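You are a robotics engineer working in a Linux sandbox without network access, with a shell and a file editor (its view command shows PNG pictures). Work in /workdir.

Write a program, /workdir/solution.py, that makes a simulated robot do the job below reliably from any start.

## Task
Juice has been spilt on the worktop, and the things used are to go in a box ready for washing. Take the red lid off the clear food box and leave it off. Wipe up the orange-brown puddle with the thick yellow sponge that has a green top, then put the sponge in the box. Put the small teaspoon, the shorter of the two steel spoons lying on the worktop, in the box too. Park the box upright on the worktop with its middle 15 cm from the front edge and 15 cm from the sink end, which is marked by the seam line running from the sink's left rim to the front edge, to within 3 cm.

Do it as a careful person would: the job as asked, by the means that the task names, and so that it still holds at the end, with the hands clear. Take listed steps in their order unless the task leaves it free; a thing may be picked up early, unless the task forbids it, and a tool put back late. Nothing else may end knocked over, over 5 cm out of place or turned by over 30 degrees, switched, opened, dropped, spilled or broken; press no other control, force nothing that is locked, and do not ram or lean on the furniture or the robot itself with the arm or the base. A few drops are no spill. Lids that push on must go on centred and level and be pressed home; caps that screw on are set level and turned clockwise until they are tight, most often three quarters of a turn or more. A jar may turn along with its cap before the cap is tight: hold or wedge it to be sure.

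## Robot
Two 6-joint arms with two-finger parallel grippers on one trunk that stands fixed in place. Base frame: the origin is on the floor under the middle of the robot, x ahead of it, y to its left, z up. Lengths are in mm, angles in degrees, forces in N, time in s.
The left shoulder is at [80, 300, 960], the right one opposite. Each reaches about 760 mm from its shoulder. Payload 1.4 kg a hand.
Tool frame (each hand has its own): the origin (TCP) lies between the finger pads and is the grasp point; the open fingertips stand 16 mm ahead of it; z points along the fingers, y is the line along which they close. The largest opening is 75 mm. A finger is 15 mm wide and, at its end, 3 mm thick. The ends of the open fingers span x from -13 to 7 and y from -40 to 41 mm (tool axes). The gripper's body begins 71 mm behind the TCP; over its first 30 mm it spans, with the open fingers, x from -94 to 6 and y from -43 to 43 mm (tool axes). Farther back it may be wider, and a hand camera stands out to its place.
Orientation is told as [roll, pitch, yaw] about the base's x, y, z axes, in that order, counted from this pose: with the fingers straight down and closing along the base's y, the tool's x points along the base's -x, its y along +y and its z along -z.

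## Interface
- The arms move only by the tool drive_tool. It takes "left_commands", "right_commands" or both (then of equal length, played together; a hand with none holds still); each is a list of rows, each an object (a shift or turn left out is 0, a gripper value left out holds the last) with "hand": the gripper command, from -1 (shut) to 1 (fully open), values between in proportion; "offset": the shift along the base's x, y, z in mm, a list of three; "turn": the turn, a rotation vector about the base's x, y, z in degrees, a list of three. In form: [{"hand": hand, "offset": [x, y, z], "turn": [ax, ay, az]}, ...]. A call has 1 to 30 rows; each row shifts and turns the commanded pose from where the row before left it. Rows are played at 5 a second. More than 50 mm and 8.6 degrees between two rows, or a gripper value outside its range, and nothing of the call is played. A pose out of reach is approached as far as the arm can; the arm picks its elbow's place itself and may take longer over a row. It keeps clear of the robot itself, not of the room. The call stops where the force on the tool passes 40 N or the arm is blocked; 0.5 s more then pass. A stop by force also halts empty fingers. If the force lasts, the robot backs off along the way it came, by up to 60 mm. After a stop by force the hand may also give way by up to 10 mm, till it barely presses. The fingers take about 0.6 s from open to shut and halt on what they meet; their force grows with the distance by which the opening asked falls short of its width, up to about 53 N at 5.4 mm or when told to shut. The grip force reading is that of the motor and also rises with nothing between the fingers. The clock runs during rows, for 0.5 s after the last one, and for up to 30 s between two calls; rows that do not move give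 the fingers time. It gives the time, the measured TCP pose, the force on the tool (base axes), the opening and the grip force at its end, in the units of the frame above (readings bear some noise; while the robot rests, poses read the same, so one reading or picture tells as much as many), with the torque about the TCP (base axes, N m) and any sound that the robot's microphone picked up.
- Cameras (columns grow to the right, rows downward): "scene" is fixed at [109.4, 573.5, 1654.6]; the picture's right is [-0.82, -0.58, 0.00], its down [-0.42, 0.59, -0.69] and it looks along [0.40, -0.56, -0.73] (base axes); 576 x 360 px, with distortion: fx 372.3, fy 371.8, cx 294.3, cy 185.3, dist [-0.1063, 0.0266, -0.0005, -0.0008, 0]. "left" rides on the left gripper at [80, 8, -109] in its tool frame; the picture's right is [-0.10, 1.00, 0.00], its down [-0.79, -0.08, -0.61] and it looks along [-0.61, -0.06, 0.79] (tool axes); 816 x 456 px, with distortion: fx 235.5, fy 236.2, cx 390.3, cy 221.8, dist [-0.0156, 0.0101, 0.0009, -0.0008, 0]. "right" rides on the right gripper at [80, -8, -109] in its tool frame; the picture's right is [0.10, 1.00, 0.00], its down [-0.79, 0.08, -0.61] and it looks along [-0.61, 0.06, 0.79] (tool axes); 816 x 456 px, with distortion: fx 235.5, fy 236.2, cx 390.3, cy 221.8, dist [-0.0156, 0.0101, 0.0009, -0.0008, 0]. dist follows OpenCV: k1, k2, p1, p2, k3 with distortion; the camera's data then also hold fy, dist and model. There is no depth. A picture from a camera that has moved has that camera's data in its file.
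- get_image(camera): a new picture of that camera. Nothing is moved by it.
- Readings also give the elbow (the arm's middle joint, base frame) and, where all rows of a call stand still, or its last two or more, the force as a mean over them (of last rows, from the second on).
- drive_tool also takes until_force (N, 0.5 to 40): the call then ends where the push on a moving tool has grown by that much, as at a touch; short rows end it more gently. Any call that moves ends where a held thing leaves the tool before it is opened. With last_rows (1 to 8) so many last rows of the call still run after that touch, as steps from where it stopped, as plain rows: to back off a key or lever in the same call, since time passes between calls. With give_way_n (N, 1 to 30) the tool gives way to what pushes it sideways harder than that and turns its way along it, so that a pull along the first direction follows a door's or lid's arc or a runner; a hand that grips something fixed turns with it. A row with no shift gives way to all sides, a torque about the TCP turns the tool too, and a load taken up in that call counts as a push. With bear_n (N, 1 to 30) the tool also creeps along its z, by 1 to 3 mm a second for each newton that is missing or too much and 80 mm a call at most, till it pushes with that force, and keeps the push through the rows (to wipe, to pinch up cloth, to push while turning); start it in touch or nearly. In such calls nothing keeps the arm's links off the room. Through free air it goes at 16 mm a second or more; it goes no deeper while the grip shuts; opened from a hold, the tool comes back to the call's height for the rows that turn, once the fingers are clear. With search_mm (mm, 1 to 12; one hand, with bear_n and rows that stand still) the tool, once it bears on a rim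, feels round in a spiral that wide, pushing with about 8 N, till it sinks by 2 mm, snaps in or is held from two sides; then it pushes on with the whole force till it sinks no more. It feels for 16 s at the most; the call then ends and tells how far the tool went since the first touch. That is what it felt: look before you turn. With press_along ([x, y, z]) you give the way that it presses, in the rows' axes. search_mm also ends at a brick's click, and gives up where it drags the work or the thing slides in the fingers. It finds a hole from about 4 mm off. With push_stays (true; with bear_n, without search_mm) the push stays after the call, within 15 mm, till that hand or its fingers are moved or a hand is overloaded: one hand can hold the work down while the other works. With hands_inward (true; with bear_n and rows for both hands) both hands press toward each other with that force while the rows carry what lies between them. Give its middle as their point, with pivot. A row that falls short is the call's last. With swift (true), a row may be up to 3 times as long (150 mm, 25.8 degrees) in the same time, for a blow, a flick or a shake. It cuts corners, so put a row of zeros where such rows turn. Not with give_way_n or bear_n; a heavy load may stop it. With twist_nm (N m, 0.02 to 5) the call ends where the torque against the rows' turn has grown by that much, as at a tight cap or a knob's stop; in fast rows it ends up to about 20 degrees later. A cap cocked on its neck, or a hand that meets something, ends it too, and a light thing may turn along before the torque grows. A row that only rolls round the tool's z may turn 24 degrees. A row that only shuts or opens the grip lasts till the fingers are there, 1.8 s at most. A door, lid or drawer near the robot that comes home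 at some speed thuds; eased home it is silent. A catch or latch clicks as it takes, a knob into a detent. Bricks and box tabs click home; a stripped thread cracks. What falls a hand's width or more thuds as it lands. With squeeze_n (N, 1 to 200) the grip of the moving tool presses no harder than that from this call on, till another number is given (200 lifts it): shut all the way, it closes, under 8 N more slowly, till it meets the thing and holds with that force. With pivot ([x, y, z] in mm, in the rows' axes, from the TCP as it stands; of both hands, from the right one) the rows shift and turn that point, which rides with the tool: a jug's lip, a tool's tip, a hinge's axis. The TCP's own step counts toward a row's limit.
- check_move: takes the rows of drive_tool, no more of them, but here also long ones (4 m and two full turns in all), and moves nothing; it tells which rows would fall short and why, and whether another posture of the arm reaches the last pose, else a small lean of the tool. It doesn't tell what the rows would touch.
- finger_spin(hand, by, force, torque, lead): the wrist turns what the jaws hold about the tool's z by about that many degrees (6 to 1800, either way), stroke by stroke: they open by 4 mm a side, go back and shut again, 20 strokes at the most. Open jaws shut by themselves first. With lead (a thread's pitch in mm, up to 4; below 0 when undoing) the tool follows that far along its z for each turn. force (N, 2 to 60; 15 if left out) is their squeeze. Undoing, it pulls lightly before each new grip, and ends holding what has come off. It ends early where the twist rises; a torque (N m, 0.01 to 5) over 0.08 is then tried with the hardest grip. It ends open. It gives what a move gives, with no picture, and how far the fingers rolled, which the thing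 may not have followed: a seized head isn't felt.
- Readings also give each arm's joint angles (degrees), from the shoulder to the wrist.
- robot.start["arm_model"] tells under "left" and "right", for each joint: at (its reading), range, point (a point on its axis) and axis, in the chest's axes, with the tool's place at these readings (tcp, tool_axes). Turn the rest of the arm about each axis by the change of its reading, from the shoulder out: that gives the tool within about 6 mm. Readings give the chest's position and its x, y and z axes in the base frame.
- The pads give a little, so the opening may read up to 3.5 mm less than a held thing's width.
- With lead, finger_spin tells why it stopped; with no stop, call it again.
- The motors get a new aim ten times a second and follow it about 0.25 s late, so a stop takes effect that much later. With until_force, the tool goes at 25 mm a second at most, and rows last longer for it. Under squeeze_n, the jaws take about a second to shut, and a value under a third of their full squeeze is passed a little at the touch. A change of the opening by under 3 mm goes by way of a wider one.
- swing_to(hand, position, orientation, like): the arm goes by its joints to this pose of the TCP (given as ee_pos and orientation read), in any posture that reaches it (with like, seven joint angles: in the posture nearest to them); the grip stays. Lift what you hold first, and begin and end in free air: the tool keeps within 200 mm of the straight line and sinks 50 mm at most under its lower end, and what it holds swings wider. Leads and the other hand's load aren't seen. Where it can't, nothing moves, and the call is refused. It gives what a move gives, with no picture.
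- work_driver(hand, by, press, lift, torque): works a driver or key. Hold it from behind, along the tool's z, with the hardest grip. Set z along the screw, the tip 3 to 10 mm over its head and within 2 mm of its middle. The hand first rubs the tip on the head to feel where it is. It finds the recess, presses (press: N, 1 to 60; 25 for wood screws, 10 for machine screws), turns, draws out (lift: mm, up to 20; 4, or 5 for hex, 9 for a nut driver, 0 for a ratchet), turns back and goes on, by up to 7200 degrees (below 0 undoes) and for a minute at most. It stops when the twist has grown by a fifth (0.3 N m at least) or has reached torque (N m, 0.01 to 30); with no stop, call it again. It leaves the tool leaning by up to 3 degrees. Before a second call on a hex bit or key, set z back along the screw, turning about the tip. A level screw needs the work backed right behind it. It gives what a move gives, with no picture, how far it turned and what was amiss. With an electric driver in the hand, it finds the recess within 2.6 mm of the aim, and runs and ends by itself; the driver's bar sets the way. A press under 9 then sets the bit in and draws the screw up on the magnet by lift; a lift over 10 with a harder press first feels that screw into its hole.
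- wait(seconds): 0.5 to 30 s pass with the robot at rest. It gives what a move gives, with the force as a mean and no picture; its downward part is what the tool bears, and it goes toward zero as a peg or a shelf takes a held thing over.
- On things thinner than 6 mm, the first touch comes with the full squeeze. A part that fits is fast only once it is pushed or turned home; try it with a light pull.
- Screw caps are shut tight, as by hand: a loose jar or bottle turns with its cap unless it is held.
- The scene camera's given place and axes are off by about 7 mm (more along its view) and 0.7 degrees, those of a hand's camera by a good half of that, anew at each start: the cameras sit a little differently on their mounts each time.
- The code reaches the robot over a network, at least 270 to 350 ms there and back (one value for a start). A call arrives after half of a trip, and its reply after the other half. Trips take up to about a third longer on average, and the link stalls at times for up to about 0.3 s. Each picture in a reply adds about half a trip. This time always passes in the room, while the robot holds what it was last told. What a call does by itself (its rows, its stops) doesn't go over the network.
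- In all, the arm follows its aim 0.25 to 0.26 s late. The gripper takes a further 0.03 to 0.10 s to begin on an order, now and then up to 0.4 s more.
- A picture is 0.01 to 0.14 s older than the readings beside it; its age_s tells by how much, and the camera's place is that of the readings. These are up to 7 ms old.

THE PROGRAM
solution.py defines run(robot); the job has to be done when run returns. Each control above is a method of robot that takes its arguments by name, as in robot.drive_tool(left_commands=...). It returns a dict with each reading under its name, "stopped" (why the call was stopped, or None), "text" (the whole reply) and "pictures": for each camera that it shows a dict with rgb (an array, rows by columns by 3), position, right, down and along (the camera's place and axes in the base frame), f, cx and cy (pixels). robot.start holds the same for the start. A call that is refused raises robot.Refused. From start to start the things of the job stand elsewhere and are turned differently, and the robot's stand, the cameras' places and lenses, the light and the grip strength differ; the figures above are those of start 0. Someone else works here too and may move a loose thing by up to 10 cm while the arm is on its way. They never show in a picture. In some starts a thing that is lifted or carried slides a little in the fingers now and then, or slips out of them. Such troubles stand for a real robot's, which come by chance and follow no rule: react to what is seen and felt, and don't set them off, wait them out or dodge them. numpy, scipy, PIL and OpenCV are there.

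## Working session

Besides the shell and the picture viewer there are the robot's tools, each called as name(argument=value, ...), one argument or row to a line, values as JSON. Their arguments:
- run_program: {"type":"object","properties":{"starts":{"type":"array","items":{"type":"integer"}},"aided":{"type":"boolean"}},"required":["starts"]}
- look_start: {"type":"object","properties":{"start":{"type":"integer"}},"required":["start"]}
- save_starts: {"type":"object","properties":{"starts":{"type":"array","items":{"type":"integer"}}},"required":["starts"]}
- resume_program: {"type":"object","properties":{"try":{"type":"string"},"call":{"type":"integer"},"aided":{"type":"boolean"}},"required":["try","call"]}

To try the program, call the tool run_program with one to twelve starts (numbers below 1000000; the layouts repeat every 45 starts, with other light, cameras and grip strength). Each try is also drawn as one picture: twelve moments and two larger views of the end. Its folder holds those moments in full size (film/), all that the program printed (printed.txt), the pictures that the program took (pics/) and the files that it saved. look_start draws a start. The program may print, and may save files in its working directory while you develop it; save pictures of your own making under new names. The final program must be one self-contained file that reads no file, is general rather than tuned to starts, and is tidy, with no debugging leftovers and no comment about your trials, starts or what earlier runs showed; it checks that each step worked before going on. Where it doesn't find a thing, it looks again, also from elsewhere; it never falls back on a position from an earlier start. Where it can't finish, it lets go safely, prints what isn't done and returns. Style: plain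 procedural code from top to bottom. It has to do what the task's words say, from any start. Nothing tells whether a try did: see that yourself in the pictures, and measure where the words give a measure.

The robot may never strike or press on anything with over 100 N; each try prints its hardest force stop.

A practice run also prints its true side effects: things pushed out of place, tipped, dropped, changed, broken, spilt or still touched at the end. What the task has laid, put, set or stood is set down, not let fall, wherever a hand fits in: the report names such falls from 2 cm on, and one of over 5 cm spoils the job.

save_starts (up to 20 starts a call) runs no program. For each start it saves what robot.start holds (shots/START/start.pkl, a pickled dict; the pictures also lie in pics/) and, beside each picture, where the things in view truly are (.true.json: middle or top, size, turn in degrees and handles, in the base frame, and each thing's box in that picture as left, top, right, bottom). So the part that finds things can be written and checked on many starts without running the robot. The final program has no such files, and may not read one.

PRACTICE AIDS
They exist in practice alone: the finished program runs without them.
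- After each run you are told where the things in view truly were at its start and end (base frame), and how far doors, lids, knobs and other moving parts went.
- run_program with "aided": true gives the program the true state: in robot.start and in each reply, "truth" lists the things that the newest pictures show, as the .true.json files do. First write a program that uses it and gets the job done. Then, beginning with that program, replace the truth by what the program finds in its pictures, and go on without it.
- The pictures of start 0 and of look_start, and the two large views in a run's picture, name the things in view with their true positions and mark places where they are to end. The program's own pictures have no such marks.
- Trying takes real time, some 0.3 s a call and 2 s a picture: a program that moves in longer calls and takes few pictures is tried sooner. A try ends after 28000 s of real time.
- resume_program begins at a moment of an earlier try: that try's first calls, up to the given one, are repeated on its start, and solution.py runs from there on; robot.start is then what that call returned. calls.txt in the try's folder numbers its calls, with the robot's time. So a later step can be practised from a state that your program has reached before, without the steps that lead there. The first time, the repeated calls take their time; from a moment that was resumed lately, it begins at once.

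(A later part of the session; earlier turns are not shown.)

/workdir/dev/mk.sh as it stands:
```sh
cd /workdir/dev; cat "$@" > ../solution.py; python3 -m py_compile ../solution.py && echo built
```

View /workdir/v/a.png

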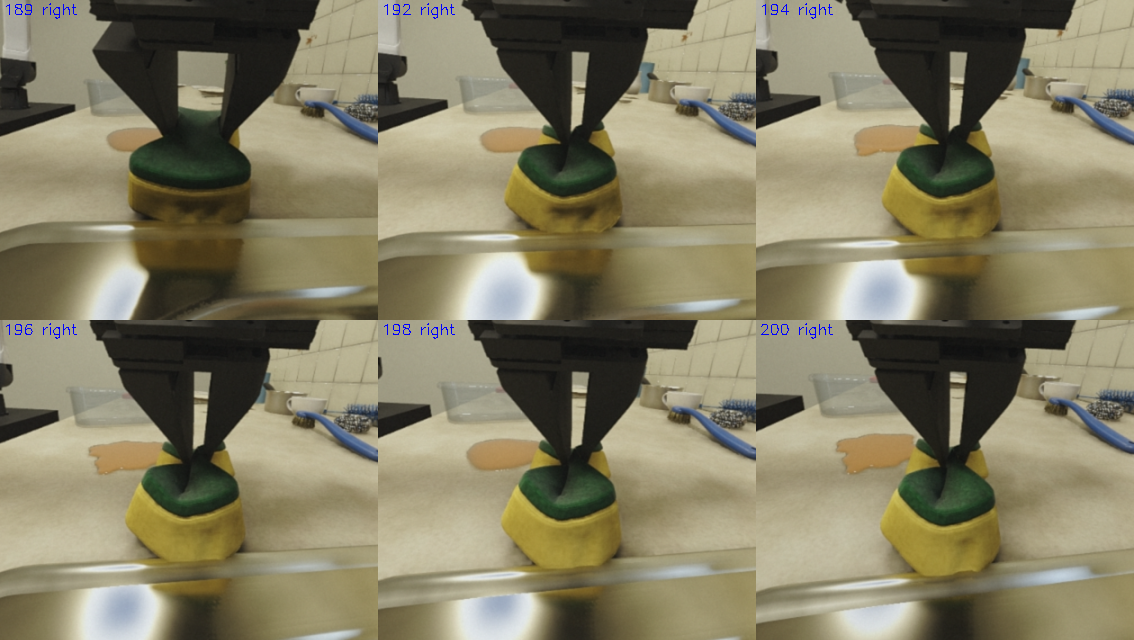

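```bash
cd /workdir/src; wc -l *.py; cat mk.sh; cat a_arm.py
```

```text
  231 a_arm.py
  295 b_pic.py
  245 c_see.py
  534 d_job.py
    8 ed.py
   16 lib.py
   19 sh.py
   15 sm.py
   18 sp.py
   10 t1.py
    5 t10.py
    7 t11.py
   11 t12.py
   11 t13.py
   16 t14.py
   20 t15.py
   11 t16.py
    9 t17.py
   21 t18.py
    6 t19.py
   10 t2.py
    8 t20.py
   10 t21.py
   16 t22.py
   19 t23.py
   14 t24.py
    6 t25.py
   20 t26.py
   44 t27.py
   12 t28.py
   11 t29.py
    9 t3.py
   18 t30.py
   17 t4.py
   10 t5.py
   10 t6.py
   11 t7.py
   23 t8.py
   18 t9.py
   66 z_dbg.py
 1860 total
cd /workdir/src; cat a_arm.py b_pic.py c_see.py d_job.py "$@" > ../solution.py; python3 -m py_compile ../solution.py && echo built
"""Open the food box, wipe up the juice, put the sponge and the teaspoon in the box and park it.

The arms are soft and their readings are a little off, so each hand is guided by its own camera.
A thing's place is a pair (middle, axes); its x axis runs along its long side.
"""
import re

import cv2
import numpy as np
from scipy.ndimage import map_coordinates
from scipy.optimize import least_squares
from scipy.spatial.transform import Rotation

TOP = 900.0
CLEAR = TOP + 130
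UP = np.array([0.0, 0.0, 1.0])
STATE = {"aim": {}, "lens": {}, "mount": {}, "twist": {}, "held": {}, "sounds": []}


# ---------------------------------------------------------------- geometry

def turn(axis, degrees):
    return Rotation.from_rotvec(np.asarray(axis, float) * degrees, degrees=True).as_matrix()


def heading(degrees):
    return np.array([np.cos(np.radians(degrees)), np.sin(np.radians(degrees)), 0.0])


def yaw_of(axes):
    return np.degrees(np.arctan2(axes[1, 0], axes[0, 0]))


def slant(axes):
    return np.degrees(np.arccos(min(abs(axes[2, 2]), 1.0)))


def half_turn(degrees):
    """The same line's angle between -90 and 90 degrees."""
    return (degrees + 90) % 180 - 90


def apart(a, b):
    return np.hypot(*(np.asarray(a)[:2] - np.asarray(b)[:2]))


def upright(place):
    return place[0], turn(UP, yaw_of(place[1]))


def holding(place, hold, offset=(0, 0, 0)):
    """The hand's pose for a hold that is given in a thing's own axes."""
    return place[0] + place[1] @ np.add(hold[0], offset), place[1] @ hold[1]


# ---------------------------------------------------------------- the arms

DOWN_POSE = np.diag([-1.0, 1.0, -1.0])
BASE = {"left": np.array([60.0, 300.0, 960.0]), "right": np.array([60.0, -300.0, 960.0])}
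WRIST = np.array([-44.0, 0.0, -166.5])
SHOULDER, UPPER_ARM, FOREARM, WRIST_LINK, ELBOW_BEND = 20.0, 264.0, 252.2, 74.0, 13.8
STRETCH = 515.0
LOWEST, HIGHEST = np.array([-140, -80, 21, -86, -85, -116]), np.array([140, 116, 172, 86, 85, 116])
STICTION = np.array([0.18, 0.62, 0.5, 0.3, 0.37, 0.32])
STIFFNESS = np.array([80.0, 80.0, 80.0, 11.0, 11.0, 11.0])


def hand_axes(azimuth, tilt, roll=0.0):
    """Fingers tilted from straight down toward the azimuth; with no roll the camera is underneath."""
    return turn(UP, azimuth) @ turn([0, 1, 0], -tilt) @ DOWN_POSE @ turn(UP, roll)


def bearing(side, p):
    x, y = np.asarray(p)[:2] - BASE[side][:2]
    return np.degrees(np.arctan2(y, x))


def inverse(side, p, axes):
    """The joint angles for a pose; beyond its reach, the hand stays short at the same height."""
    wrist = np.asarray(p) + axes @ WRIST - BASE[side]
    azimuth = np.degrees(np.arctan2(wrist[1], wrist[0]))
    out, along = heading(azimuth), axes[:, 2]
    yaw = np.degrees(np.arcsin(np.clip(along @ np.cross(UP, out), -1, 1)))
    pitch = np.arctan2(along @ out, along[2]) % (2 * np.pi)
    h = wrist[2] - WRIST_LINK * np.cos(pitch)
    r = min(wrist @ out - SHOULDER - WRIST_LINK * np.sin(pitch), np.sqrt(max(STRETCH ** 2 - h * h, 0)))
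    bend = np.arccos(np.clip((r * r + h * h - UPPER_ARM ** 2 - FOREARM ** 2) / (2 * UPPER_ARM * FOREARM), -1, 1))
    lift = np.degrees(np.arctan2(r, h) - np.arctan2(FOREARM * np.sin(bend), UPPER_ARM + FOREARM * np.cos(bend)))
    elbow = np.degrees(bend) + ELBOW_BEND
    x0 = out * np.cos(pitch) - UP * np.sin(pitch)
    roll = np.degrees(np.arctan2(axes[:, 0] @ np.cross(along, x0), axes[:, 0] @ x0))
    return np.array([azimuth, lift, elbow, np.degrees(pitch) - lift - elbow, yaw, roll])


def forward(side, q):
    out = heading(q[0])
    lift, fore, pitch, yaw, roll = np.radians([q[1], q[1] + q[2] - ELBOW_BEND, q[1] + q[2] + q[3], q[4], q[5]])
    links, angles = np.array([UPPER_ARM, FOREARM, WRIST_LINK]), np.array([lift, fore, pitch])
    wrist = BASE[side] + out * (SHOULDER + links @ np.sin(angles)) + UP * (links @ np.cos(angles))
    along = np.cos(yaw) * (out * np.sin(pitch) + UP * np.cos(pitch)) + np.cross(UP, out) * np.sin(yaw)
    x0 = out * np.cos(pitch) - UP * np.sin(pitch)
    x = x0 * np.cos(roll) + np.cross(along, x0) * np.sin(roll)
    axes = np.column_stack([x, np.cross(along, x), along])
    return wrist - axes @ WRIST, axes


def read_pose(side):
    axes = Rotation.from_euler("xyz", STATE["reply"][side + "_orientation"], degrees=True).as_matrix() @ DOWN_POSE
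    return np.array(STATE["reply"][side + "_ee_pos"], float), axes


def pose(side):
    """The hand's pose, with the twist that its camera has shown between reading and room."""
    p, axes = read_pose(side)
    return p, STATE["twist"][side] @ axes


def solve(side, p, axes):
    return inverse(side, p, STATE["twist"][side].T @ axes)


def reachable(side, p, axes, bend=14):
    q = solve(side, p, axes)
    return np.all(q > LOWEST + [2, 2, bend, 2, 2, 2]) and np.all(q < HIGHEST - 2)


def joints(side):
    return inverse(side, *read_pose(side))


def opening(side):
    return STATE["reply"][side + "_opening"]


def play(rows, **options):
    """Play rows of one hand or of both; a stop leaves the motors aiming at where the arms stand."""
    for first in range(0, max(map(len, rows.values())), 30):
        commands = {side + "_commands": rows[side][first:first + 30] for side in rows}
        reply = STATE["reply"] = STATE["robot"].drive_tool(**commands, **options)
        STATE["sounds"] += re.findall(r"\w+", " ".join(re.findall(r"^heard(.*)", reply["text"], re.M)))
        if reply["stopped"]:
            STATE["aim"].update({side: joints(side) for side in BASE})
            return False
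    return True


def rows_between(side, start, end, count):
    poses = [forward(side, q) for q in np.linspace(start, end, count + 1)]
    return [{"offset": (p1 - p0).tolist(), "turn": Rotation.from_matrix(r1 @ r0.T).as_rotvec(degrees=True).tolist()}
            for (p0, r0), (p1, r1) in zip(poses, poses[1:])]


def steer(paths, step, width=None):
    """Take the motors' aim of each hand through its list of joint angles, by about step mm a row."""
    rows = {side: [] for side in paths}
    for targets in zip(*paths.values()):
        legs = {side: (STATE["aim"][side], np.clip(q, LOWEST, HIGHEST)) for side, q in zip(paths, targets)}
        pace = max(max(np.linalg.norm(row["offset"]) / step, np.linalg.norm(row["turn"]) / min(7.5, step / 2))
                   for side in legs for row in rows_between(side, *legs[side], 12))
        for side in legs:
            rows[side] += rows_between(side, *legs[side], int(12 * pace) + 1)
            STATE["aim"][side] = legs[side][1]
    if width is not None:
        for side in rows:
            rows[side][0]["hand"] = width / 37.5 - 1
    return play(rows)


def loaded(side, q, force):
    """The aim at which the soft arm, standing at q, pushes with this force."""
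    levers = np.array([forward(side, q + d)[0] - forward(side, q)[0] for d in 0.01 * np.eye(6)]) / np.radians(10)
    return q + np.degrees(levers @ np.asarray(force, float) / STIFFNESS)


def aims(side, poses, force=(0, 0, 0)):
    """Joint aims that lead through the poses, each beyond its pose by the friction of the joints."""
    last, targets = joints(side), []
    lead = np.clip(STATE["aim"][side] - loaded(side, last, force), -STICTION, STICTION)
    for p, axes in poses:
        goal = solve(side, p, axes)
        lead = np.where(np.abs(goal - last) > 0.08, np.sign(goal - last) * STICTION, lead)
        targets.append(loaded(side, goal, force) + lead)
        last = goal
    return targets


def trace(side, poses, step=14.0, force=(0, 0, 0), width=None):
    return steer({side: aims(side, poses, force)}, step, width)


def push(side, q, force):
    return steer({side: [loaded(side, q, force)]}, 15.0)


def move(side, p, axes, step=35.0, tries=1, width=None):
    """Go to a pose in free air, and learn from where the arm comes to rest."""
    for attempt in range(tries):
        if attempt and np.linalg.norm(pose(side)[0] - p) < 1.5:
            break
        if not trace(side, [(p, axes)], step, width=width):
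            return False
        STATE["aim"][side] = joints(side) + np.clip(STATE["aim"][side] - joints(side), -1.1 * STICTION, 1.1 * STICTION)
    return True


def eased(side, p, axes):
    """The pose with the fingers tilted outward by as much as brings it within reach."""
    tilted = [turn(np.cross(UP, heading(bearing(side, p))), -lean) @ axes for lean in range(0, 31, 5)]
    return p, next((hand for hand in tilted if reachable(side, p, hand)), axes)


def travel(side, p, axes, width=None, height=CLEAR):
    """Go to a pose by way of a height at which the hand clears what stands on the worktop."""
    here, hand = pose(side)
    if here[2] < height - 15 and not move(side, *eased(side, np.r_[here[:2], height], hand)):
        return False
    if p[2] < height - 15 and not trace(side, [eased(side, np.r_[p[:2], height], axes)], 45.0, width=width):
        return False
    return move(side, *eased(side, p, axes), 45.0, width=width)


def rest(side):
    azimuth = 18 if side == "left" else -12
    travel(side, BASE[side] + 350 * heading(azimuth) + 130 * UP, hand_axes(azimuth, 28))


def grip(side, width, squeeze=200):
    for attempt in range(3):
        if play({side: [{"hand": width / 37.5 - 1}, {}]}, squeeze_n=squeeze):
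            break
    return opening(side)
```

```bash
cd /workdir/src; cat b_pic.py
```

```text
# ---------------------------------------------------------------- pictures

FINGERTIPS = np.array([[7, -39.2, 15], [7, 39.2, 15.0]])
LENS = np.array([80.0, 0.0, -109.0])


def morph(mask, operation, size):
    return cv2.morphologyEx(mask.astype(np.uint8), operation, cv2.getStructuringElement(cv2.MORPH_ELLIPSE, (size, size))) > 0


def patches(mask, least):
    count, labels, stats, _ = cv2.connectedComponentsWithStats(mask.astype(np.uint8))
    return [labels == i for i in 1 + np.argsort(-stats[1:, 4]) if stats[i, 4] >= least]


def union(masks, like):
    return np.any([np.zeros(like.shape, bool), *masks], axis=0)


def middle_pixel(mask):
    return np.argwhere(mask).mean(0)[::-1]


def camera(picture):
    """A camera's data with its picture's brightness and tints, counted from the room's pale surfaces."""
    rgb = cv2.GaussianBlur(picture["rgb"].astype(np.float32), (0, 0), 0.6)
    low, high = np.percentile(rgb[..., 1], [50, 90])
    rgb *= 200 / np.median(rgb[(rgb[..., 1] >= low) & (rgb[..., 1] <= high)], axis=0)
    r, g, b = cv2.split(np.log(rgb + 10))
    dark = morph((rgb.max(2) < 105) & (np.abs(r - g) < 0.22) & (np.abs(g - b + 0.1) < 0.3), cv2.MORPH_OPEN, 3)
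    arms = union([patch for patch in patches(dark, 600) if patch[[0, -1]].any() or patch[:, [0, -1]].any()], dark)
    u, _, v = np.linalg.svd(np.array([picture["right"], picture["down"], picture["along"]], float).T)
    return {"grey": rgb.mean(2), "bright": rgb.max(2), "red": r - g, "yellow": g - b,
            "hidden": morph(morph(arms, cv2.MORPH_CLOSE, 7), cv2.MORPH_DILATE, 5),
            "R": u @ v, "t": np.array(picture["position"], float), "dist": np.array(picture.get("dist", np.zeros(5)), float),
            "K": np.array([[picture["f"], 0, picture["cx"]], [0, picture.get("fy", picture["f"]), picture["cy"]], [0, 0, 1.0]])}


def undistort(cam, pixels):
    return cv2.undistortPoints(np.asarray(pixels, float).reshape(-1, 1, 2), cam["K"], cam["dist"]).reshape(-1, 2)


def rays(cam, pixels):
    flat = undistort(cam, pixels)
    d = np.c_[flat, np.ones(len(flat))] @ cam["R"].T
    return d / np.linalg.norm(d, axis=1)[:, None]


def on_plane(cam, pixel, z):
    d = rays(cam, pixel)[0]
    return cam["t"] + d * (z - cam["t"][2]) / min(d[2], -1e-3)


def project(cam, points):
    q = (np.asarray(points, float).reshape(-1, 3) - cam["t"]) @ cam["R"]
    x, y = np.clip(q[:, :2] / np.maximum(q[:, 2:], 1e-3), -2.5, 2.5).T
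    r = x * x + y * y
    k1, k2, p1, p2, k3 = cam["dist"]
    g = 1 + r * (k1 + r * (k2 + r * k3))
    flat = np.c_[x * g + 2 * p1 * x * y + p2 * (r + 2 * x * x), y * g + p1 * (r + 2 * y * y) + 2 * p2 * x * y]
    return flat * np.diag(cam["K"])[:2] + cam["K"][:2, 2]


def sample(cam, field, points):
    """The picture's values at a table of points in space; not a number where they can't be seen."""
    pixels = project(cam, points).astype(np.float32).reshape(len(points), -1, 2)
    return cv2.remap(np.where(cam["hidden"], np.nan, field).astype(np.float32), pixels, None, cv2.INTER_LINEAR, borderValue=np.nan)


def overhead(xs, ys, z=TOP):
    return np.stack(np.meshgrid(xs, ys, [z], indexing="ij"), -1)[:, :, 0]


def around(centre, reach, step, z=TOP):
    steps = np.arange(-reach, reach + 1, step)
    return overhead(centre[0] + steps, centre[1] + steps, z)


def silhouette(cam, points):
    mask = np.zeros(cam["grey"].shape, np.uint8)
    cv2.fillConvexPoly(mask, cv2.convexHull(project(cam, points).round().astype(np.int32)), 1)
    return mask > 0


def in_view(cam, shape, place):
    """Whether nearly all of a thing at this place would show in the picture."""
    return place is not None and np.isnan(sample(cam, cam["grey"], shape @ place[1].T + place[0])).mean() < 0.12


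def slopes(cam):
    """The picture's sharp edges as complex numbers, in units of its grain; soft shadows are left out."""
    grey = np.log(cam["grey"] + 30)
    grey -= cv2.GaussianBlur(grey, (0, 0), 1.5)
    slope = cv2.Sobel(grey, -1, 1, 0) + 1j * cv2.Sobel(grey, -1, 0, 1)
    return slope / np.median(np.abs(slope[~cam["hidden"]]))


def glitter(cam):
    """Near 1 where the picture has sharp detail, near 0 on the plain worktop."""
    grey = np.log(cam["grey"] + 30)
    slope = cv2.GaussianBlur(np.hypot(cv2.Sobel(grey, -1, 1, 0), cv2.Sobel(grey, -1, 0, 1)), (0, 0), 1.0)
    plain = np.percentile(slope[~cam["hidden"]], 30)
    return np.tanh(np.maximum(slope - 1.3 * plain, 0) / (2 * plain + 0.08))


def coloured(cam):
    return morph((np.abs(cam["yellow"]) > 0.2) | (np.abs(cam["red"]) > 0.13), cv2.MORPH_DILATE, 5)


def find_fingertips(cam, p, axes):
    """The pixels of the two open fingertips, by matching their outline."""
    grey = np.log(cam["bright"] + 15)
    shape = np.array([(-31, 35), (-21, 25), (-13, 15), (-8.7, 10), (-3.6, 3), (-2, 0.6), (0, 0), (2, 0.6), (3.3, 3),
                      (4.2, 6), (4.7, 10), (5, 15), (4.8, 25), (4.7, 35)])
    edge = np.vstack([np.linspace(a, b, 3, endpoint=False) for a, b in zip(shape, shape[1:])])
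    tips = project(cam, p + FINGERTIPS @ axes.T)
    lean = 0.45 * np.arcsin((tips[1, 1] - tips[0, 1]) / np.linalg.norm(tips[1] - tips[0]))
    for k, sign in enumerate((1, -1)):
        outline = (edge * [sign, 1]) @ np.array([[np.cos(lean), np.sin(lean)], [-np.sin(lean), np.cos(lean)]])
        tangent = np.gradient(outline, axis=0)
        normal = 1.3 * sign * np.c_[tangent[:, 1], -tangent[:, 0]] / np.linalg.norm(tangent, axis=1)[:, None]
        for span, step in ((16, 1), (1, 0.2)):
            d = np.arange(-span, span + 0.01, step)
            places = np.stack(np.meshgrid(d, d), -1).reshape(-1, 1, 2) + tips[k]
            outside, inside = (map_coordinates(grey, (places + outline + n).T[::-1], order=1) for n in (normal, -normal))
            tips[k] = places[np.minimum(outside - inside, 1.0).mean(0).argmax(), 0]
    return tips


def mount_error(cam, p, axes):
    """The shift of a hand's camera, in the tool's axes, that puts the fingertips where they are seen."""
    across = [np.eye(3) - np.outer(d, d) for d in rays(cam, find_fingertips(cam, p, axes))]
    known = np.concatenate([a @ tip for a, tip in zip(across, p + FINGERTIPS @ axes.T - cam["t"])] + [np.zeros(3)])
    return axes.T @ np.linalg.lstsq(np.vstack(across + [0.05 * np.eye(3)]), known, rcond=None)[0]


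def level(cam):
    """The small turn that lays the picture's straight lines along the room's axes, and its doubt in degrees."""
    grey = cv2.createCLAHE(2.5, (8, 5)).apply(np.clip(cv2.GaussianBlur(cam["grey"], (0, 0), 0.5), 0, 255).astype(np.uint8))
    lines = cv2.createLineSegmentDetector().detect(grey)[0]
    lines = np.zeros((0, 4)) if lines is None else lines.reshape(-1, 4)
    length = np.linalg.norm(lines[:, :2] - lines[:, 2:], axis=1)
    middle = np.clip(((lines[:, :2] + lines[:, 2:]) / 2).astype(int), 0, np.array(grey.shape[::-1]) - 1)
    keep = (length > 16) & ~morph(cam["hidden"], cv2.MORPH_DILATE, 5)[middle[:, 1], middle[:, 0]]
    if keep.sum() < 5:
        return np.eye(3), np.inf
    a, b, length = rays(cam, lines[keep, :2]), rays(cam, lines[keep, 2:]), length[keep]
    normals, middles = (v / np.linalg.norm(v, axis=1)[:, None] for v in (np.cross(a, b), a + b))
    twist, noise, index = np.eye(3), np.hypot(0.004, 0.35 / length), np.arange(len(length))
    for wide in (0.09, 0.07, 0.05, 0.035, 0.025, 0.015, 0.01, 0.005, 0.003, 0, 0):
        n = normals @ twist.T
        lever = np.sqrt(1.02 - (middles @ twist.T) ** 2)
        axis = np.abs(n / lever).argmin(1)
        error = (n / lever)[index, axis]
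        slope = np.cross(n, np.eye(3)[axis]) / lever[index, axis][:, None]
        weight = (length / 30 if wide > 0.02 else 1) / ((1 + (error / np.hypot(wide, 2 * noise)) ** 2) * np.hypot(noise, wide / 3)) ** 2
        stiffness = slope.T @ (weight[:, None] * slope) + np.eye(3) / 0.05 ** 2
        pull = slope.T @ (weight * error) + Rotation.from_matrix(twist).as_rotvec() / 0.05 ** 2
        twist = Rotation.from_rotvec(-np.linalg.solve(stiffness, pull)).as_matrix() @ twist
    return twist, np.degrees(np.linalg.eigvalsh(stiffness).min() ** -0.5)


def steady_picture(name):
    """A picture from a camera that stands where the arm's last reading has it; a stretched arm swings for a while."""
    for attempt in range(5):
        picture = STATE["robot"].get_image(camera=name)["pictures"][name]
        if name == "scene":
            break
        p, axes = read_pose(name)
        if np.linalg.norm(p + axes @ STATE["lens"][name] - picture["position"]) < 1.5:
            break
        STATE["reply"] = STATE["robot"].wait(seconds=0.5)
    return picture


def look(name):
    cam = camera(steady_picture(name))
    twist, doubt = level(cam)
    if doubt < 0.3:
        STATE["twist"][name] = twist
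    if name != "scene":
        p, axes = read_pose(name)
        cam["t"] = p + STATE["twist"][name] @ (cam["t"] + axes @ STATE["mount"][name] - p)
    cam["R"] = STATE["twist"][name] @ cam["R"]
    return cam


def peer(side, spot, height=210, swing=0, width=75):
    """Look at a spot of the worktop from above, so that it shows below the fingertips."""
    azimuth, views = bearing(side, spot) + swing, []
    for lower in (0, 25, 50):
        for tilt in range(15, 70, 5):
            axes, sight = hand_axes(azimuth, tilt), hand_axes(azimuth, tilt + 14)[:, 2]
            p = np.r_[spot[:2], TOP] + sight * (height - lower) / sight[2] - axes @ LENS
            views.append((np.r_[p[:2], max(p[2], CLEAR)], axes))
    views = [view for view in views if (view[0] - BASE[side]) @ heading(bearing(side, spot)) > 220]
    if views:
        travel(side, *next((view for view in views if reachable(side, *view, 30)), views[0]), width)
    return look(side)


# ---------------------------------------------------------------- fitting shapes

def ring(length, width, radius, z):
    angle = np.radians(np.linspace(0, 90, 6) + 90 * np.arange(4)[:, None]).ravel()
    corners = np.repeat([(1, 1), (-1, 1), (-1, -1), (1, -1)], 6, axis=0) * [length / 2 - radius, width / 2 - radius]
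    return np.c_[corners + radius * np.c_[np.cos(angle), np.sin(angle)], np.full(24, z)]


def rim(*size):
    """Closely spaced points round a ring, with their outward normals."""
    points = ring(*size)
    points = np.vstack([np.linspace(a, b, 1 + int(apart(a, b) / 9), endpoint=False) for a, b in zip(points, np.roll(points, -1, 0))])
    normals = np.cross(np.roll(points, -1, 0) - np.roll(points, 1, 0), UP)
    return points, normals / np.linalg.norm(normals, axis=1)[:, None]


def hull_distance(corners, points):
    hull = corners[cv2.convexHull(corners.astype(np.float32), returnPoints=False)[:, 0]]
    edge = np.roll(hull, -1, 0) - hull
    normal = np.c_[edge[:, 1], -edge[:, 0]] / np.maximum(np.linalg.norm(edge, axis=1), 1e-9)[:, None]
    return (points @ normal.T - (hull * normal).sum(1)).max(1)


def free_outline(cam, mask):
    """The pixels on a patch's convex outline that neither a gripper nor the picture's border cuts off."""
    pixels = np.vstack([c[:, 0] for c in cv2.findContours(mask.astype(np.uint8), cv2.RETR_EXTERNAL, cv2.CHAIN_APPROX_NONE)[0]])
    flat = undistort(cam, pixels) * cam["K"][0, 0]
    hidden = morph(cam["hidden"], cv2.MORPH_DILATE, 3)
    hidden[:2] = hidden[-2:] = hidden[:, :2] = hidden[:, -2:] = True
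    return pixels[(hull_distance(flat, flat) > -2) & ~hidden[pixels[:, 1], pixels[:, 0]]]


def settle(cam, shape, place, seen, give):
    """Shift and turn a convex shape till its outline runs through the seen points; gives its place and the gaps."""
    def gaps(v):
        corners = (shape @ (turn(v[3:], 1) @ place[1]).T + place[0] + v[:3] - cam["t"]) @ cam["R"]
        return hull_distance(corners[:, :2] / np.maximum(corners[:, 2:], 5), seen) * cam["K"][0, 0] + 0.7

    def misfit(v, slack):
        gap = gaps(v)
        return np.r_[gap / np.hypot(1, gap / slack) ** 0.7, 4.5 * v / give]

    v = np.zeros(6)
    for slack in (6, 1):
        v = least_squares(misfit, v, x_scale=[1, 1, 1, 0.5, 0.5, 0.5], max_nfev=25, args=(slack,)).x
    return (place[0] + v[:3], turn(v[3:], 1) @ place[1]), gaps(v)


def fit_shape(cam, parts, shape, place, give, filled=0.6):
    """Fit a shape to the patches near its place; give is the spread allowed, in mm and degrees."""
    centre, axes = place
    near = morph(silhouette(cam, 1.35 * shape @ axes.T + centre), cv2.MORPH_DILATE, 21)
    parts = [patch for patch in parts if near[patch].mean() > 0.4]
    own = union([patch for patch in parts if patch.sum() > 0.15 * parts[0].sum()], near)
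    outline = free_outline(cam, own) if own.any() else []
    drawn = silhouette(cam, shape @ axes.T + centre) & ~cam["hidden"]
    if len(outline) < 20 or not drawn.any():
        return 0.0, place
    seen = undistort(cam, outline[::1 + len(outline) // 150])
    off_centre = np.subtract(*rays(cam, [middle_pixel(own), middle_pixel(drawn)])) * np.linalg.norm(centre - cam["t"])
    fits = []
    for shift in (0, off_centre):
        place, gaps = settle(cam, shape, (centre + shift, axes), seen, give)
        drawn = silhouette(cam, shape @ place[1].T + place[0]) & ~cam["hidden"]
        fits.append((np.mean(np.abs(gaps) < 1.8) * min(1.0, (own & drawn).sum() / (filled * drawn.sum() + 1)), place))
        if fits[0][0] > 0.92:
            break
    return max(fits, key=lambda fit: fit[0])


def placed(points, poses):
    c, s = np.cos(np.radians(poses[:, 3:])), np.sin(np.radians(poses[:, 3:]))
    x, y, z = points.T
    return np.stack([c * x - s * y, s * x + c * y, z + 0 * c], -1) + poses[:, None, :3]


def sweep(cam, score, place, spans, steps):
    """The best-scoring upright place on ever finer grids of x, y, z (along the line of sight) and yaw."""
    poses, steps, ways = np.array([[*place[0], yaw_of(place[1])]]), np.array(steps, float), np.eye(4)
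    ways[2, :3] = (cam["t"] - place[0]) / max(cam["t"][2] - place[0][2], 50)
    for slack in (3.0, 2.0, 1.3, 1.0, 1.0):
        grid = np.meshgrid(*[np.arange(-(span // step), span // step + 1) * step for span, step in zip(spans, steps)])
        poses = (poses[:, None] + np.stack(grid, -1).reshape(-1, 4) @ ways).reshape(-1, 4)
        scores = np.concatenate([score(part, slack) for part in np.array_split(poses, 1 + len(poses) // 5000)])
        poses = poses[np.argsort(-scores)[:12]]
        spans = steps = steps / 1.8
    return scores.max(), (poses[0, :3], turn(UP, poses[0, 3]))


def best_of(fits, least):
    score, place = max(fits, key=lambda fit: fit[0], default=(0.0, None))
    return place if score > least else None
```

```bash
cd /workdir/src; cat c_see.py
```

```text
# ---------------------------------------------------------------- finding things

LID = np.vstack([ring(171, 98, 30, -9.5), ring(171, 98, 30, 4), ring(166, 93, 27, 8.5), ring(172, 44, 1, -18), ring(172, 44, 1, 3)])
SPONGE = np.vstack([ring(90, 60, 6, -15.5), ring(90, 60, 6, 15.5)])
BOX = np.vstack([ring(162, 90, 30, 30), ring(138, 70, 18, -30)])


def within_reach(p):
    return min(apart(p, BASE[side]) for side in BASE) < 850


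def see_marks(cam):
    """Where the seam by the sink meets the worktop's front edge."""
    xs, ys = np.arange(200.0, 600), np.arange(-560.0, 260)
    grey = np.ma.masked_invalid(sample(cam, np.log(cam["grey"] + 10), overhead(xs, ys)))
    rise = (grey[4:] - grey[:-4])[:, ys > -250]
    steps = np.ma.median(rise, axis=1).filled(0) * (rise.count(1) > 200)
    first = steps.argmax()
    if steps[first] < 0.12:
        return None
    edge = first + 2 + max(i for i in range(25) if steps[first + i:][:1].sum() >= 0.3 * steps[first] and steps[first + i] == steps[first + i:][:3].max())
    strip = grey[edge + 8:edge + 85]
    dip = np.ma.minimum(strip[:, :-8], strip[:, 8:]) - strip[:, 4:-4]
    depth = np.ma.median(dip, axis=0).filled(0) * (dip.count(0) > 35)
    seam = depth.argmax() + 4
    sink = sample(cam, glitter(cam), overhead(xs[edge] + np.arange(90.0, 135), ys[seam] + np.arange(-70.0, 0)))
    if depth.max() < 0.015 or np.nan_to_num(sink).max(0).mean() < 0.6:
        return None
    return np.array([xs[edge] - 6, ys[seam], TOP])


def see_juice(cam, centre, reach, least):
    """The points of each patch of juice round a place, largest first."""
    grid = around(centre, reach, 1.5)
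    red, yellow, bright = (sample(cam, cam[name], grid) for name in ("red", "yellow", "bright"))
    juice = (yellow > 0.19) & (red > 0.4 * yellow) & (red < 1.1 * yellow) & (bright > 135) & (grid[..., 0] > STATE["corner"][0] + 10)
    return [grid[patch] for patch in patches(juice, least / 2.25)]


def see_puddle(cam):
    """The middle of the puddle and its points, if it lies wholly in view."""
    for points in see_juice(cam, STATE["corner"] + [200, 300, 0], 290, 1500)[:1]:
        grid = around(points.mean(0), 0.55 * np.ptp(points, axis=0).max(), 3)
        if np.isnan(sample(cam, cam["grey"], grid)).mean() < 0.03:
            return points.mean(0), points
    return None


def lid_patches(cam):
    return patches((cam["red"] > 0.22) & (cam["yellow"] < 0.42 * cam["red"]) & (cam["bright"] > 60) & ~cam["hidden"], 50)


def track_lid(cam, place, give=(60, 60, 20, 0.7, 0.7, 30)):
    return best_of([fit_shape(cam, lid_patches(cam), LID, place, give)], 0.6)


def track_lid_edge(cam, place):
    """Seen square from the side, the lid hardly shows how it is turned."""
    return track_lid(cam, place, (60, 60, 20, 3, 3, 2))


def track_tipped_lid(cam, place):
    """From beneath the box, only a strip of the lid shows."""
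    return best_of([fit_shape(cam, lid_patches(cam), LID, place, (20, 20, 15, 2, 2, 4), 0.08)], 0.6)


def see_lid(cam):
    """The red lid: on the box, on the worktop, or on edge where the box lies on its side."""
    parts, fits = lid_patches(cam), []
    for patch in parts[:2]:
        for z, lean, count in ((59, 0, 4), (13, 0, 4), (50, 78, 8)):
            seed = on_plane(cam, middle_pixel(patch), TOP + z)
            if within_reach(seed) and not best_of(fits, 0.9):
                fits += [fit_shape(cam, parts, LID, (seed, turn(UP, 45 * k) @ turn([1, 0, 0], -lean)), (60, 60, 8, 2, 2, 30)) for k in range(count)]
    place = best_of(fits, 0.7)
    if not in_view(cam, LID, place):
        return None
    if slant(place[1]) < 45:
        return place[0], turn(UP, half_turn(yaw_of(place[1])) - yaw_of(place[1])) @ place[1]
    return place


def sponge_colours(cam):
    green = (cam["red"] < -0.13) & (cam["yellow"] > -0.13) & ~cam["hidden"]
    return green, (cam["yellow"] > 0.36) & (cam["red"] < 0.36 * cam["yellow"]) & ~green & ~cam["hidden"]


def fit_sponge(cam, parts, place, give):
    """Fit the sponge's outline, and score how well its green and yellow layers match; z points to the green one."""
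    score, (centre, axes) = fit_shape(cam, parts, SPONGE, place, give)
    green, yellow = sponge_colours(cam)
    fits = []
    for axes in (axes, axes * [1, -1, -1]):
        top, foam = (silhouette(cam, np.clip(SPONGE, [-45, -30, low], [45, 30, high]) @ axes.T + centre) & ~cam["hidden"]
                     for low, high in ((7, 16), (-16, 7)))
        top, foam = (top, foam & ~top) if (cam["t"] - centre) @ axes[:, 2] > 7 else (top & ~foam, foam)
        match = min((top & green).sum() / (top.sum() + 1), (foam & yellow).sum() / (foam.sum() + 1))
        fits.append((score * match ** 0.5, (centre, axes)))
    return max(fits, key=lambda fit: fit[0])


def sponge_patches(cam):
    """Green and yellow patches, without the thin streaks that they cast on the sink's rim."""
    green, yellow = sponge_colours(cam)
    parts = patches(morph(green | yellow, cv2.MORPH_CLOSE, 5), 40)
    return patches(union([morph(patch, cv2.MORPH_OPEN, 1 + 2 * int(patch.sum() ** 0.5 / 15)) for patch in parts], green), 40)


def track_sponge(cam, place):
    """In deep shadow the foam doesn't look yellow, so the green layer is also fitted alone."""
    give = (40, 40, 10, 3, 3, 30)
    top = fit_shape(cam, patches(sponge_colours(cam)[0], 40), np.maximum(SPONGE, [-45, -30, 7]), place, give)
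    place = best_of([fit_sponge(cam, sponge_patches(cam), place, give), top], 0.5)
    return place and upright(place)


def see_sponge(cam):
    """The yellow and green sponge: lying flat, or else on a side, on an end or leaning."""
    (green, yellow), parts, fits = sponge_colours(cam), sponge_patches(cam), []
    for patch in [patch for patch in parts if min(green[patch].mean(), yellow[patch].mean()) > 0.04][:3]:
        for z, lie, lean in ((16, np.eye(3), 0.7), (30, turn([1, 0, 0], 90), 0.7), (45, turn([0, 1, 0], 90), 0.7), (40, turn([0, 1, 0], 60), 30)):
            seed = on_plane(cam, middle_pixel(patch), TOP + z)
            if within_reach(seed) and not best_of(fits, 0.85):
                fits += [fit_sponge(cam, parts, (seed, turn(UP, yaw) @ lie), (40, 40, 8, lean, lean, 30)) for yaw in range(0, 180 if lean < 1 else 360, 45)]
    place = best_of(fits, 0.6)
    return place if in_view(cam, SPONGE, place) else None


def fit_box(cam, place, reach, swing):
    """The clear box shows as an outline inside which the worktop looks less yellow."""
    points, normals = (np.vstack(parts) for parts in zip(rim(162, 90, 30, 27), rim(138, 70, 18, -28)))
    field = np.where(coloured(cam), np.nan, cam["yellow"])

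    def score(poses, slack):
        outside, inside = (sample(cam, field, placed(points + way * slack * normals, poses)) for way in (2.2, -2.2))
        return np.nan_to_num(np.tanh((outside - inside) / 0.04)).mean(1) - ((poses[:, 2] - place[0][2]) / 70) ** 2

    return sweep(cam, score, place, (reach, reach, 16, swing), (8, 8, 8, 6))


def track_box(cam, place):
    return best_of([fit_box(cam, place, 24, 12)], 0.16)


def see_box(cam):
    centre, axes = STATE["box"]
    return best_of([fit_box(cam, (np.r_[centre[:2], TOP + 33], axes), 120, 48)], 0.2)


def see_load(cam, box):
    """The square millimetres of the sponge's top that show in the box, and those that the teaspoon covers."""
    green = sample(cam, sponge_colours(cam)[0], overhead(np.arange(-70.0, 71), np.arange(-34.0, 35), 6) @ box[1].T + box[0]) > 0.5
    top = np.zeros(green.shape, np.uint8)
    if green.any():
        cv2.fillConvexPoly(top, cv2.convexHull(np.argwhere(green)[:, ::-1].astype(np.int32)), 1)
    return green.sum(), (morph(top, cv2.MORPH_ERODE, 7) & ~green).sum()


def spoon_outline():
    """Points round the teaspoon, whose x axis points to its bowl, counted from the worktop under its middle."""
    x, angle = np.linspace(-68, 22, 16), np.radians(np.linspace(-165, 165, 20))
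    side = np.c_[x, np.interp(x, [-40, 22], [4.6, 2.3]), np.interp(x, [-55, -30, 0, 15, 25], [2.5, 5.5, 11, 12, 11])]
    bowl = np.c_[47 + 23 * np.cos(angle), 14.5 * np.sin(angle), np.full(20, 10)]
    return np.vstack([side * [1, -1, 1], bowl, side[::-1], [[-70, y, 2.5] for y in (3, 0, -3)]])


def fit_spoon(cam, place):
    """Lay the teaspoon's outline along the picture's sharp edges; soft ones are shadows."""
    slope, scale = slopes(cam), cam["K"][0, 0] / np.linalg.norm(cam["t"] - place[0])
    grain = slope ** 2 / (np.abs(slope) ** 2 + 10) * ~morph(cam["hidden"], cv2.MORPH_DILATE, 5)

    def score(poses, slack):
        points = placed(spoon_outline(), poses)
        way = np.gradient((project(cam, points) @ [1, 1j]).reshape(len(poses), -1), axis=1) ** 2
        real, imag = (sample(cam, cv2.GaussianBlur(part, (0, 0), 0.5 * slack * scale), points) for part in (grain.real, grain.imag))
        edges = np.nan_to_num(-(real * way.real + imag * way.imag) / (np.abs(way) + 1e-9), nan=0.15)
        return edges.mean(1) - ((poses[:, 2] - TOP) / 70) ** 2

    return sweep(cam, score, place, (27, 27, 12, 12), (3, 3, 6, 3))


def track_spoon(cam, place):
    return best_of([fit_spoon(cam, place)], 0.22)


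def spoon_at(cam, detail, bowl):
    """How much like a spoon with its bowl here the picture looks; with that spoon's place and its length."""
    axis = np.c_[np.arange(-200.0, 80, 2), np.zeros(140), np.interp(np.arange(-200, 80, 2), [-100, -40], [2.5, 10])]
    handle, halo = axis[48:80:3], np.array([42 * heading(angle) for angle in range(-140, 141, 20)])
    poses = np.array([[bowl[0] + x, bowl[1] + y, TOP, yaw] for yaw in range(0, 360, 2) for x in (-3, 3) for y in (-3, 3)])
    parts = (handle[:5], handle[5:], handle + [0, 20, 0], handle - [0, 20, 0], halo)
    end, neck, left, right, halo = (np.nan_to_num(sample(cam, detail, placed(part, poses)), nan=0.4).mean(1) for part in parts)
    scores = np.minimum(end, neck) - (left + right + halo) / 2
    best = poses[[scores.argmax()]]
    lines = np.vstack([placed(axis + [0, y, 0], best) for y in (-3, 0, 3)])
    plain = np.flatnonzero(np.nan_to_num(sample(cam, detail, lines), nan=1).max(0) < 0.45)
    tail, tip = lines[1, [max(plain[plain < 52], default=0), min(plain[plain > 100], default=-1)]]
    length = apart(tail, tip) * (1 - 6 / max(apart(*project(cam, [tail, tip])), 7))
    sides = np.vstack([placed(handle + [0, y, 0], best) for y in (-20, 20)])
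    step = np.ptp(np.nan_to_num(sample(cam, np.log(cam["grey"] + 30) + cam["red"], sides), nan=5.2).mean(1))
    return scores.max() - 1.5 * step, (np.r_[(tail + tip)[:2] / 2, TOP], turn(UP, best[0, 3])), length


def see_spoon(cam):
    """Try each glittering spot of the worktop as the bowl of a spoon that has the teaspoon's length."""
    grid = overhead(STATE["corner"][0] + np.arange(10, 520, 2), STATE["corner"][1] + np.arange(80, 770, 2), TOP + 8)
    centre, axes = track_box(cam, STATE["box"]) or STATE["box"]
    detail = np.tanh(np.maximum(cv2.GaussianBlur(np.abs(slopes(cam)), (0, 0), 1.0) - 1.2, 0) / 1.5)
    detail *= ~morph(silhouette(cam, BOX @ axes.T + centre), cv2.MORPH_DILATE, 7)
    spots = cv2.GaussianBlur(np.nan_to_num(sample(cam, detail, grid)), (0, 0), 5)
    steep = cam["t"][2] - TOP > 0.4 * np.linalg.norm(grid - cam["t"], axis=2)
    bowls = grid[(spots == cv2.dilate(spots, np.ones((15, 15)))) & (spots > 0.65) & steep]
    spoons = [spoon_at(cam, detail, bowl) for bowl in bowls]
    place = best_of([(score, place) for score, place, length in spoons if 125 < length < 170], 0.55)
    return track_spoon(cam, place) if in_view(cam, spoon_outline(), place) else None


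def see_room_for_lid(cam):
    """The clearest place for the lid and the hand that lays it, well to the left of the work."""
    corner, step = STATE["corner"], 5.0
    grid = overhead(corner[0] + np.arange(-100, 400, step), corner[1] + np.arange(400, 1150, step))
    taken = ~(sample(cam, np.maximum(glitter(cam), coloured(cam)), grid) < 0.6) & (grid[..., 0] > corner[0] + 12)
    room = step * cv2.distanceTransform((~morph(taken, cv2.MORPH_OPEN, 2)).astype(np.uint8), cv2.DIST_L2, 3)
    needed = np.vstack([rim(171, 98, 30, 0)[0], rim(110, 40, 10, 0)[0], [[-70, -65, 0]]])
    poses = np.array([[corner[0] + x, corner[1] + y, TOP + 13, 0] for x in range(115, 220, 10) for y in range(700, 1000, 5)])
    cells = ((placed(needed, poses) - grid[0, 0])[..., :2] / step).T
    scores = np.minimum(map_coordinates(room, cells, order=1).min(0), 22) - 0.01 * (poses[:, 1] - corner[1] - 700)
    places = [(p[:3], turn(UP, p[3])) for p in poses]
    return best_of([fit for fit in zip(scores, places) if reachable("left", *holding(fit[1], LID_LAY, (-40, -25, 0)))], 12)


def find(name, side, see, spot, width=75):
    """Look for a thing at a spot, then from elsewhere and all round it, also by the other cameras."""
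    views = [((0, 0), 210, 0), ((0, 0), 260, -25), ((0, 0), 260, 25), ((-110, 0), 210, 0), ((90, 0), 210, 0),
             ((0, 120), 210, 0), ((0, -120), 210, 0), ((-100, 120), 240, 0), ((-100, -120), 240, 0)]
    for number, (shift, height, swing) in enumerate(views):
        found = see(peer(side, spot[:2] + shift, height, swing, width))
        if found is not None:
            return found
        if number == 1 and name in ("lid", "sponge", "teaspoon"):
            hints = [see(look(other)) for other in ("scene", *BASE) if other != side]
            spot = next((hint[0] for hint in hints if hint), spot)
    raise RuntimeError("the " + name + " was not found")
```

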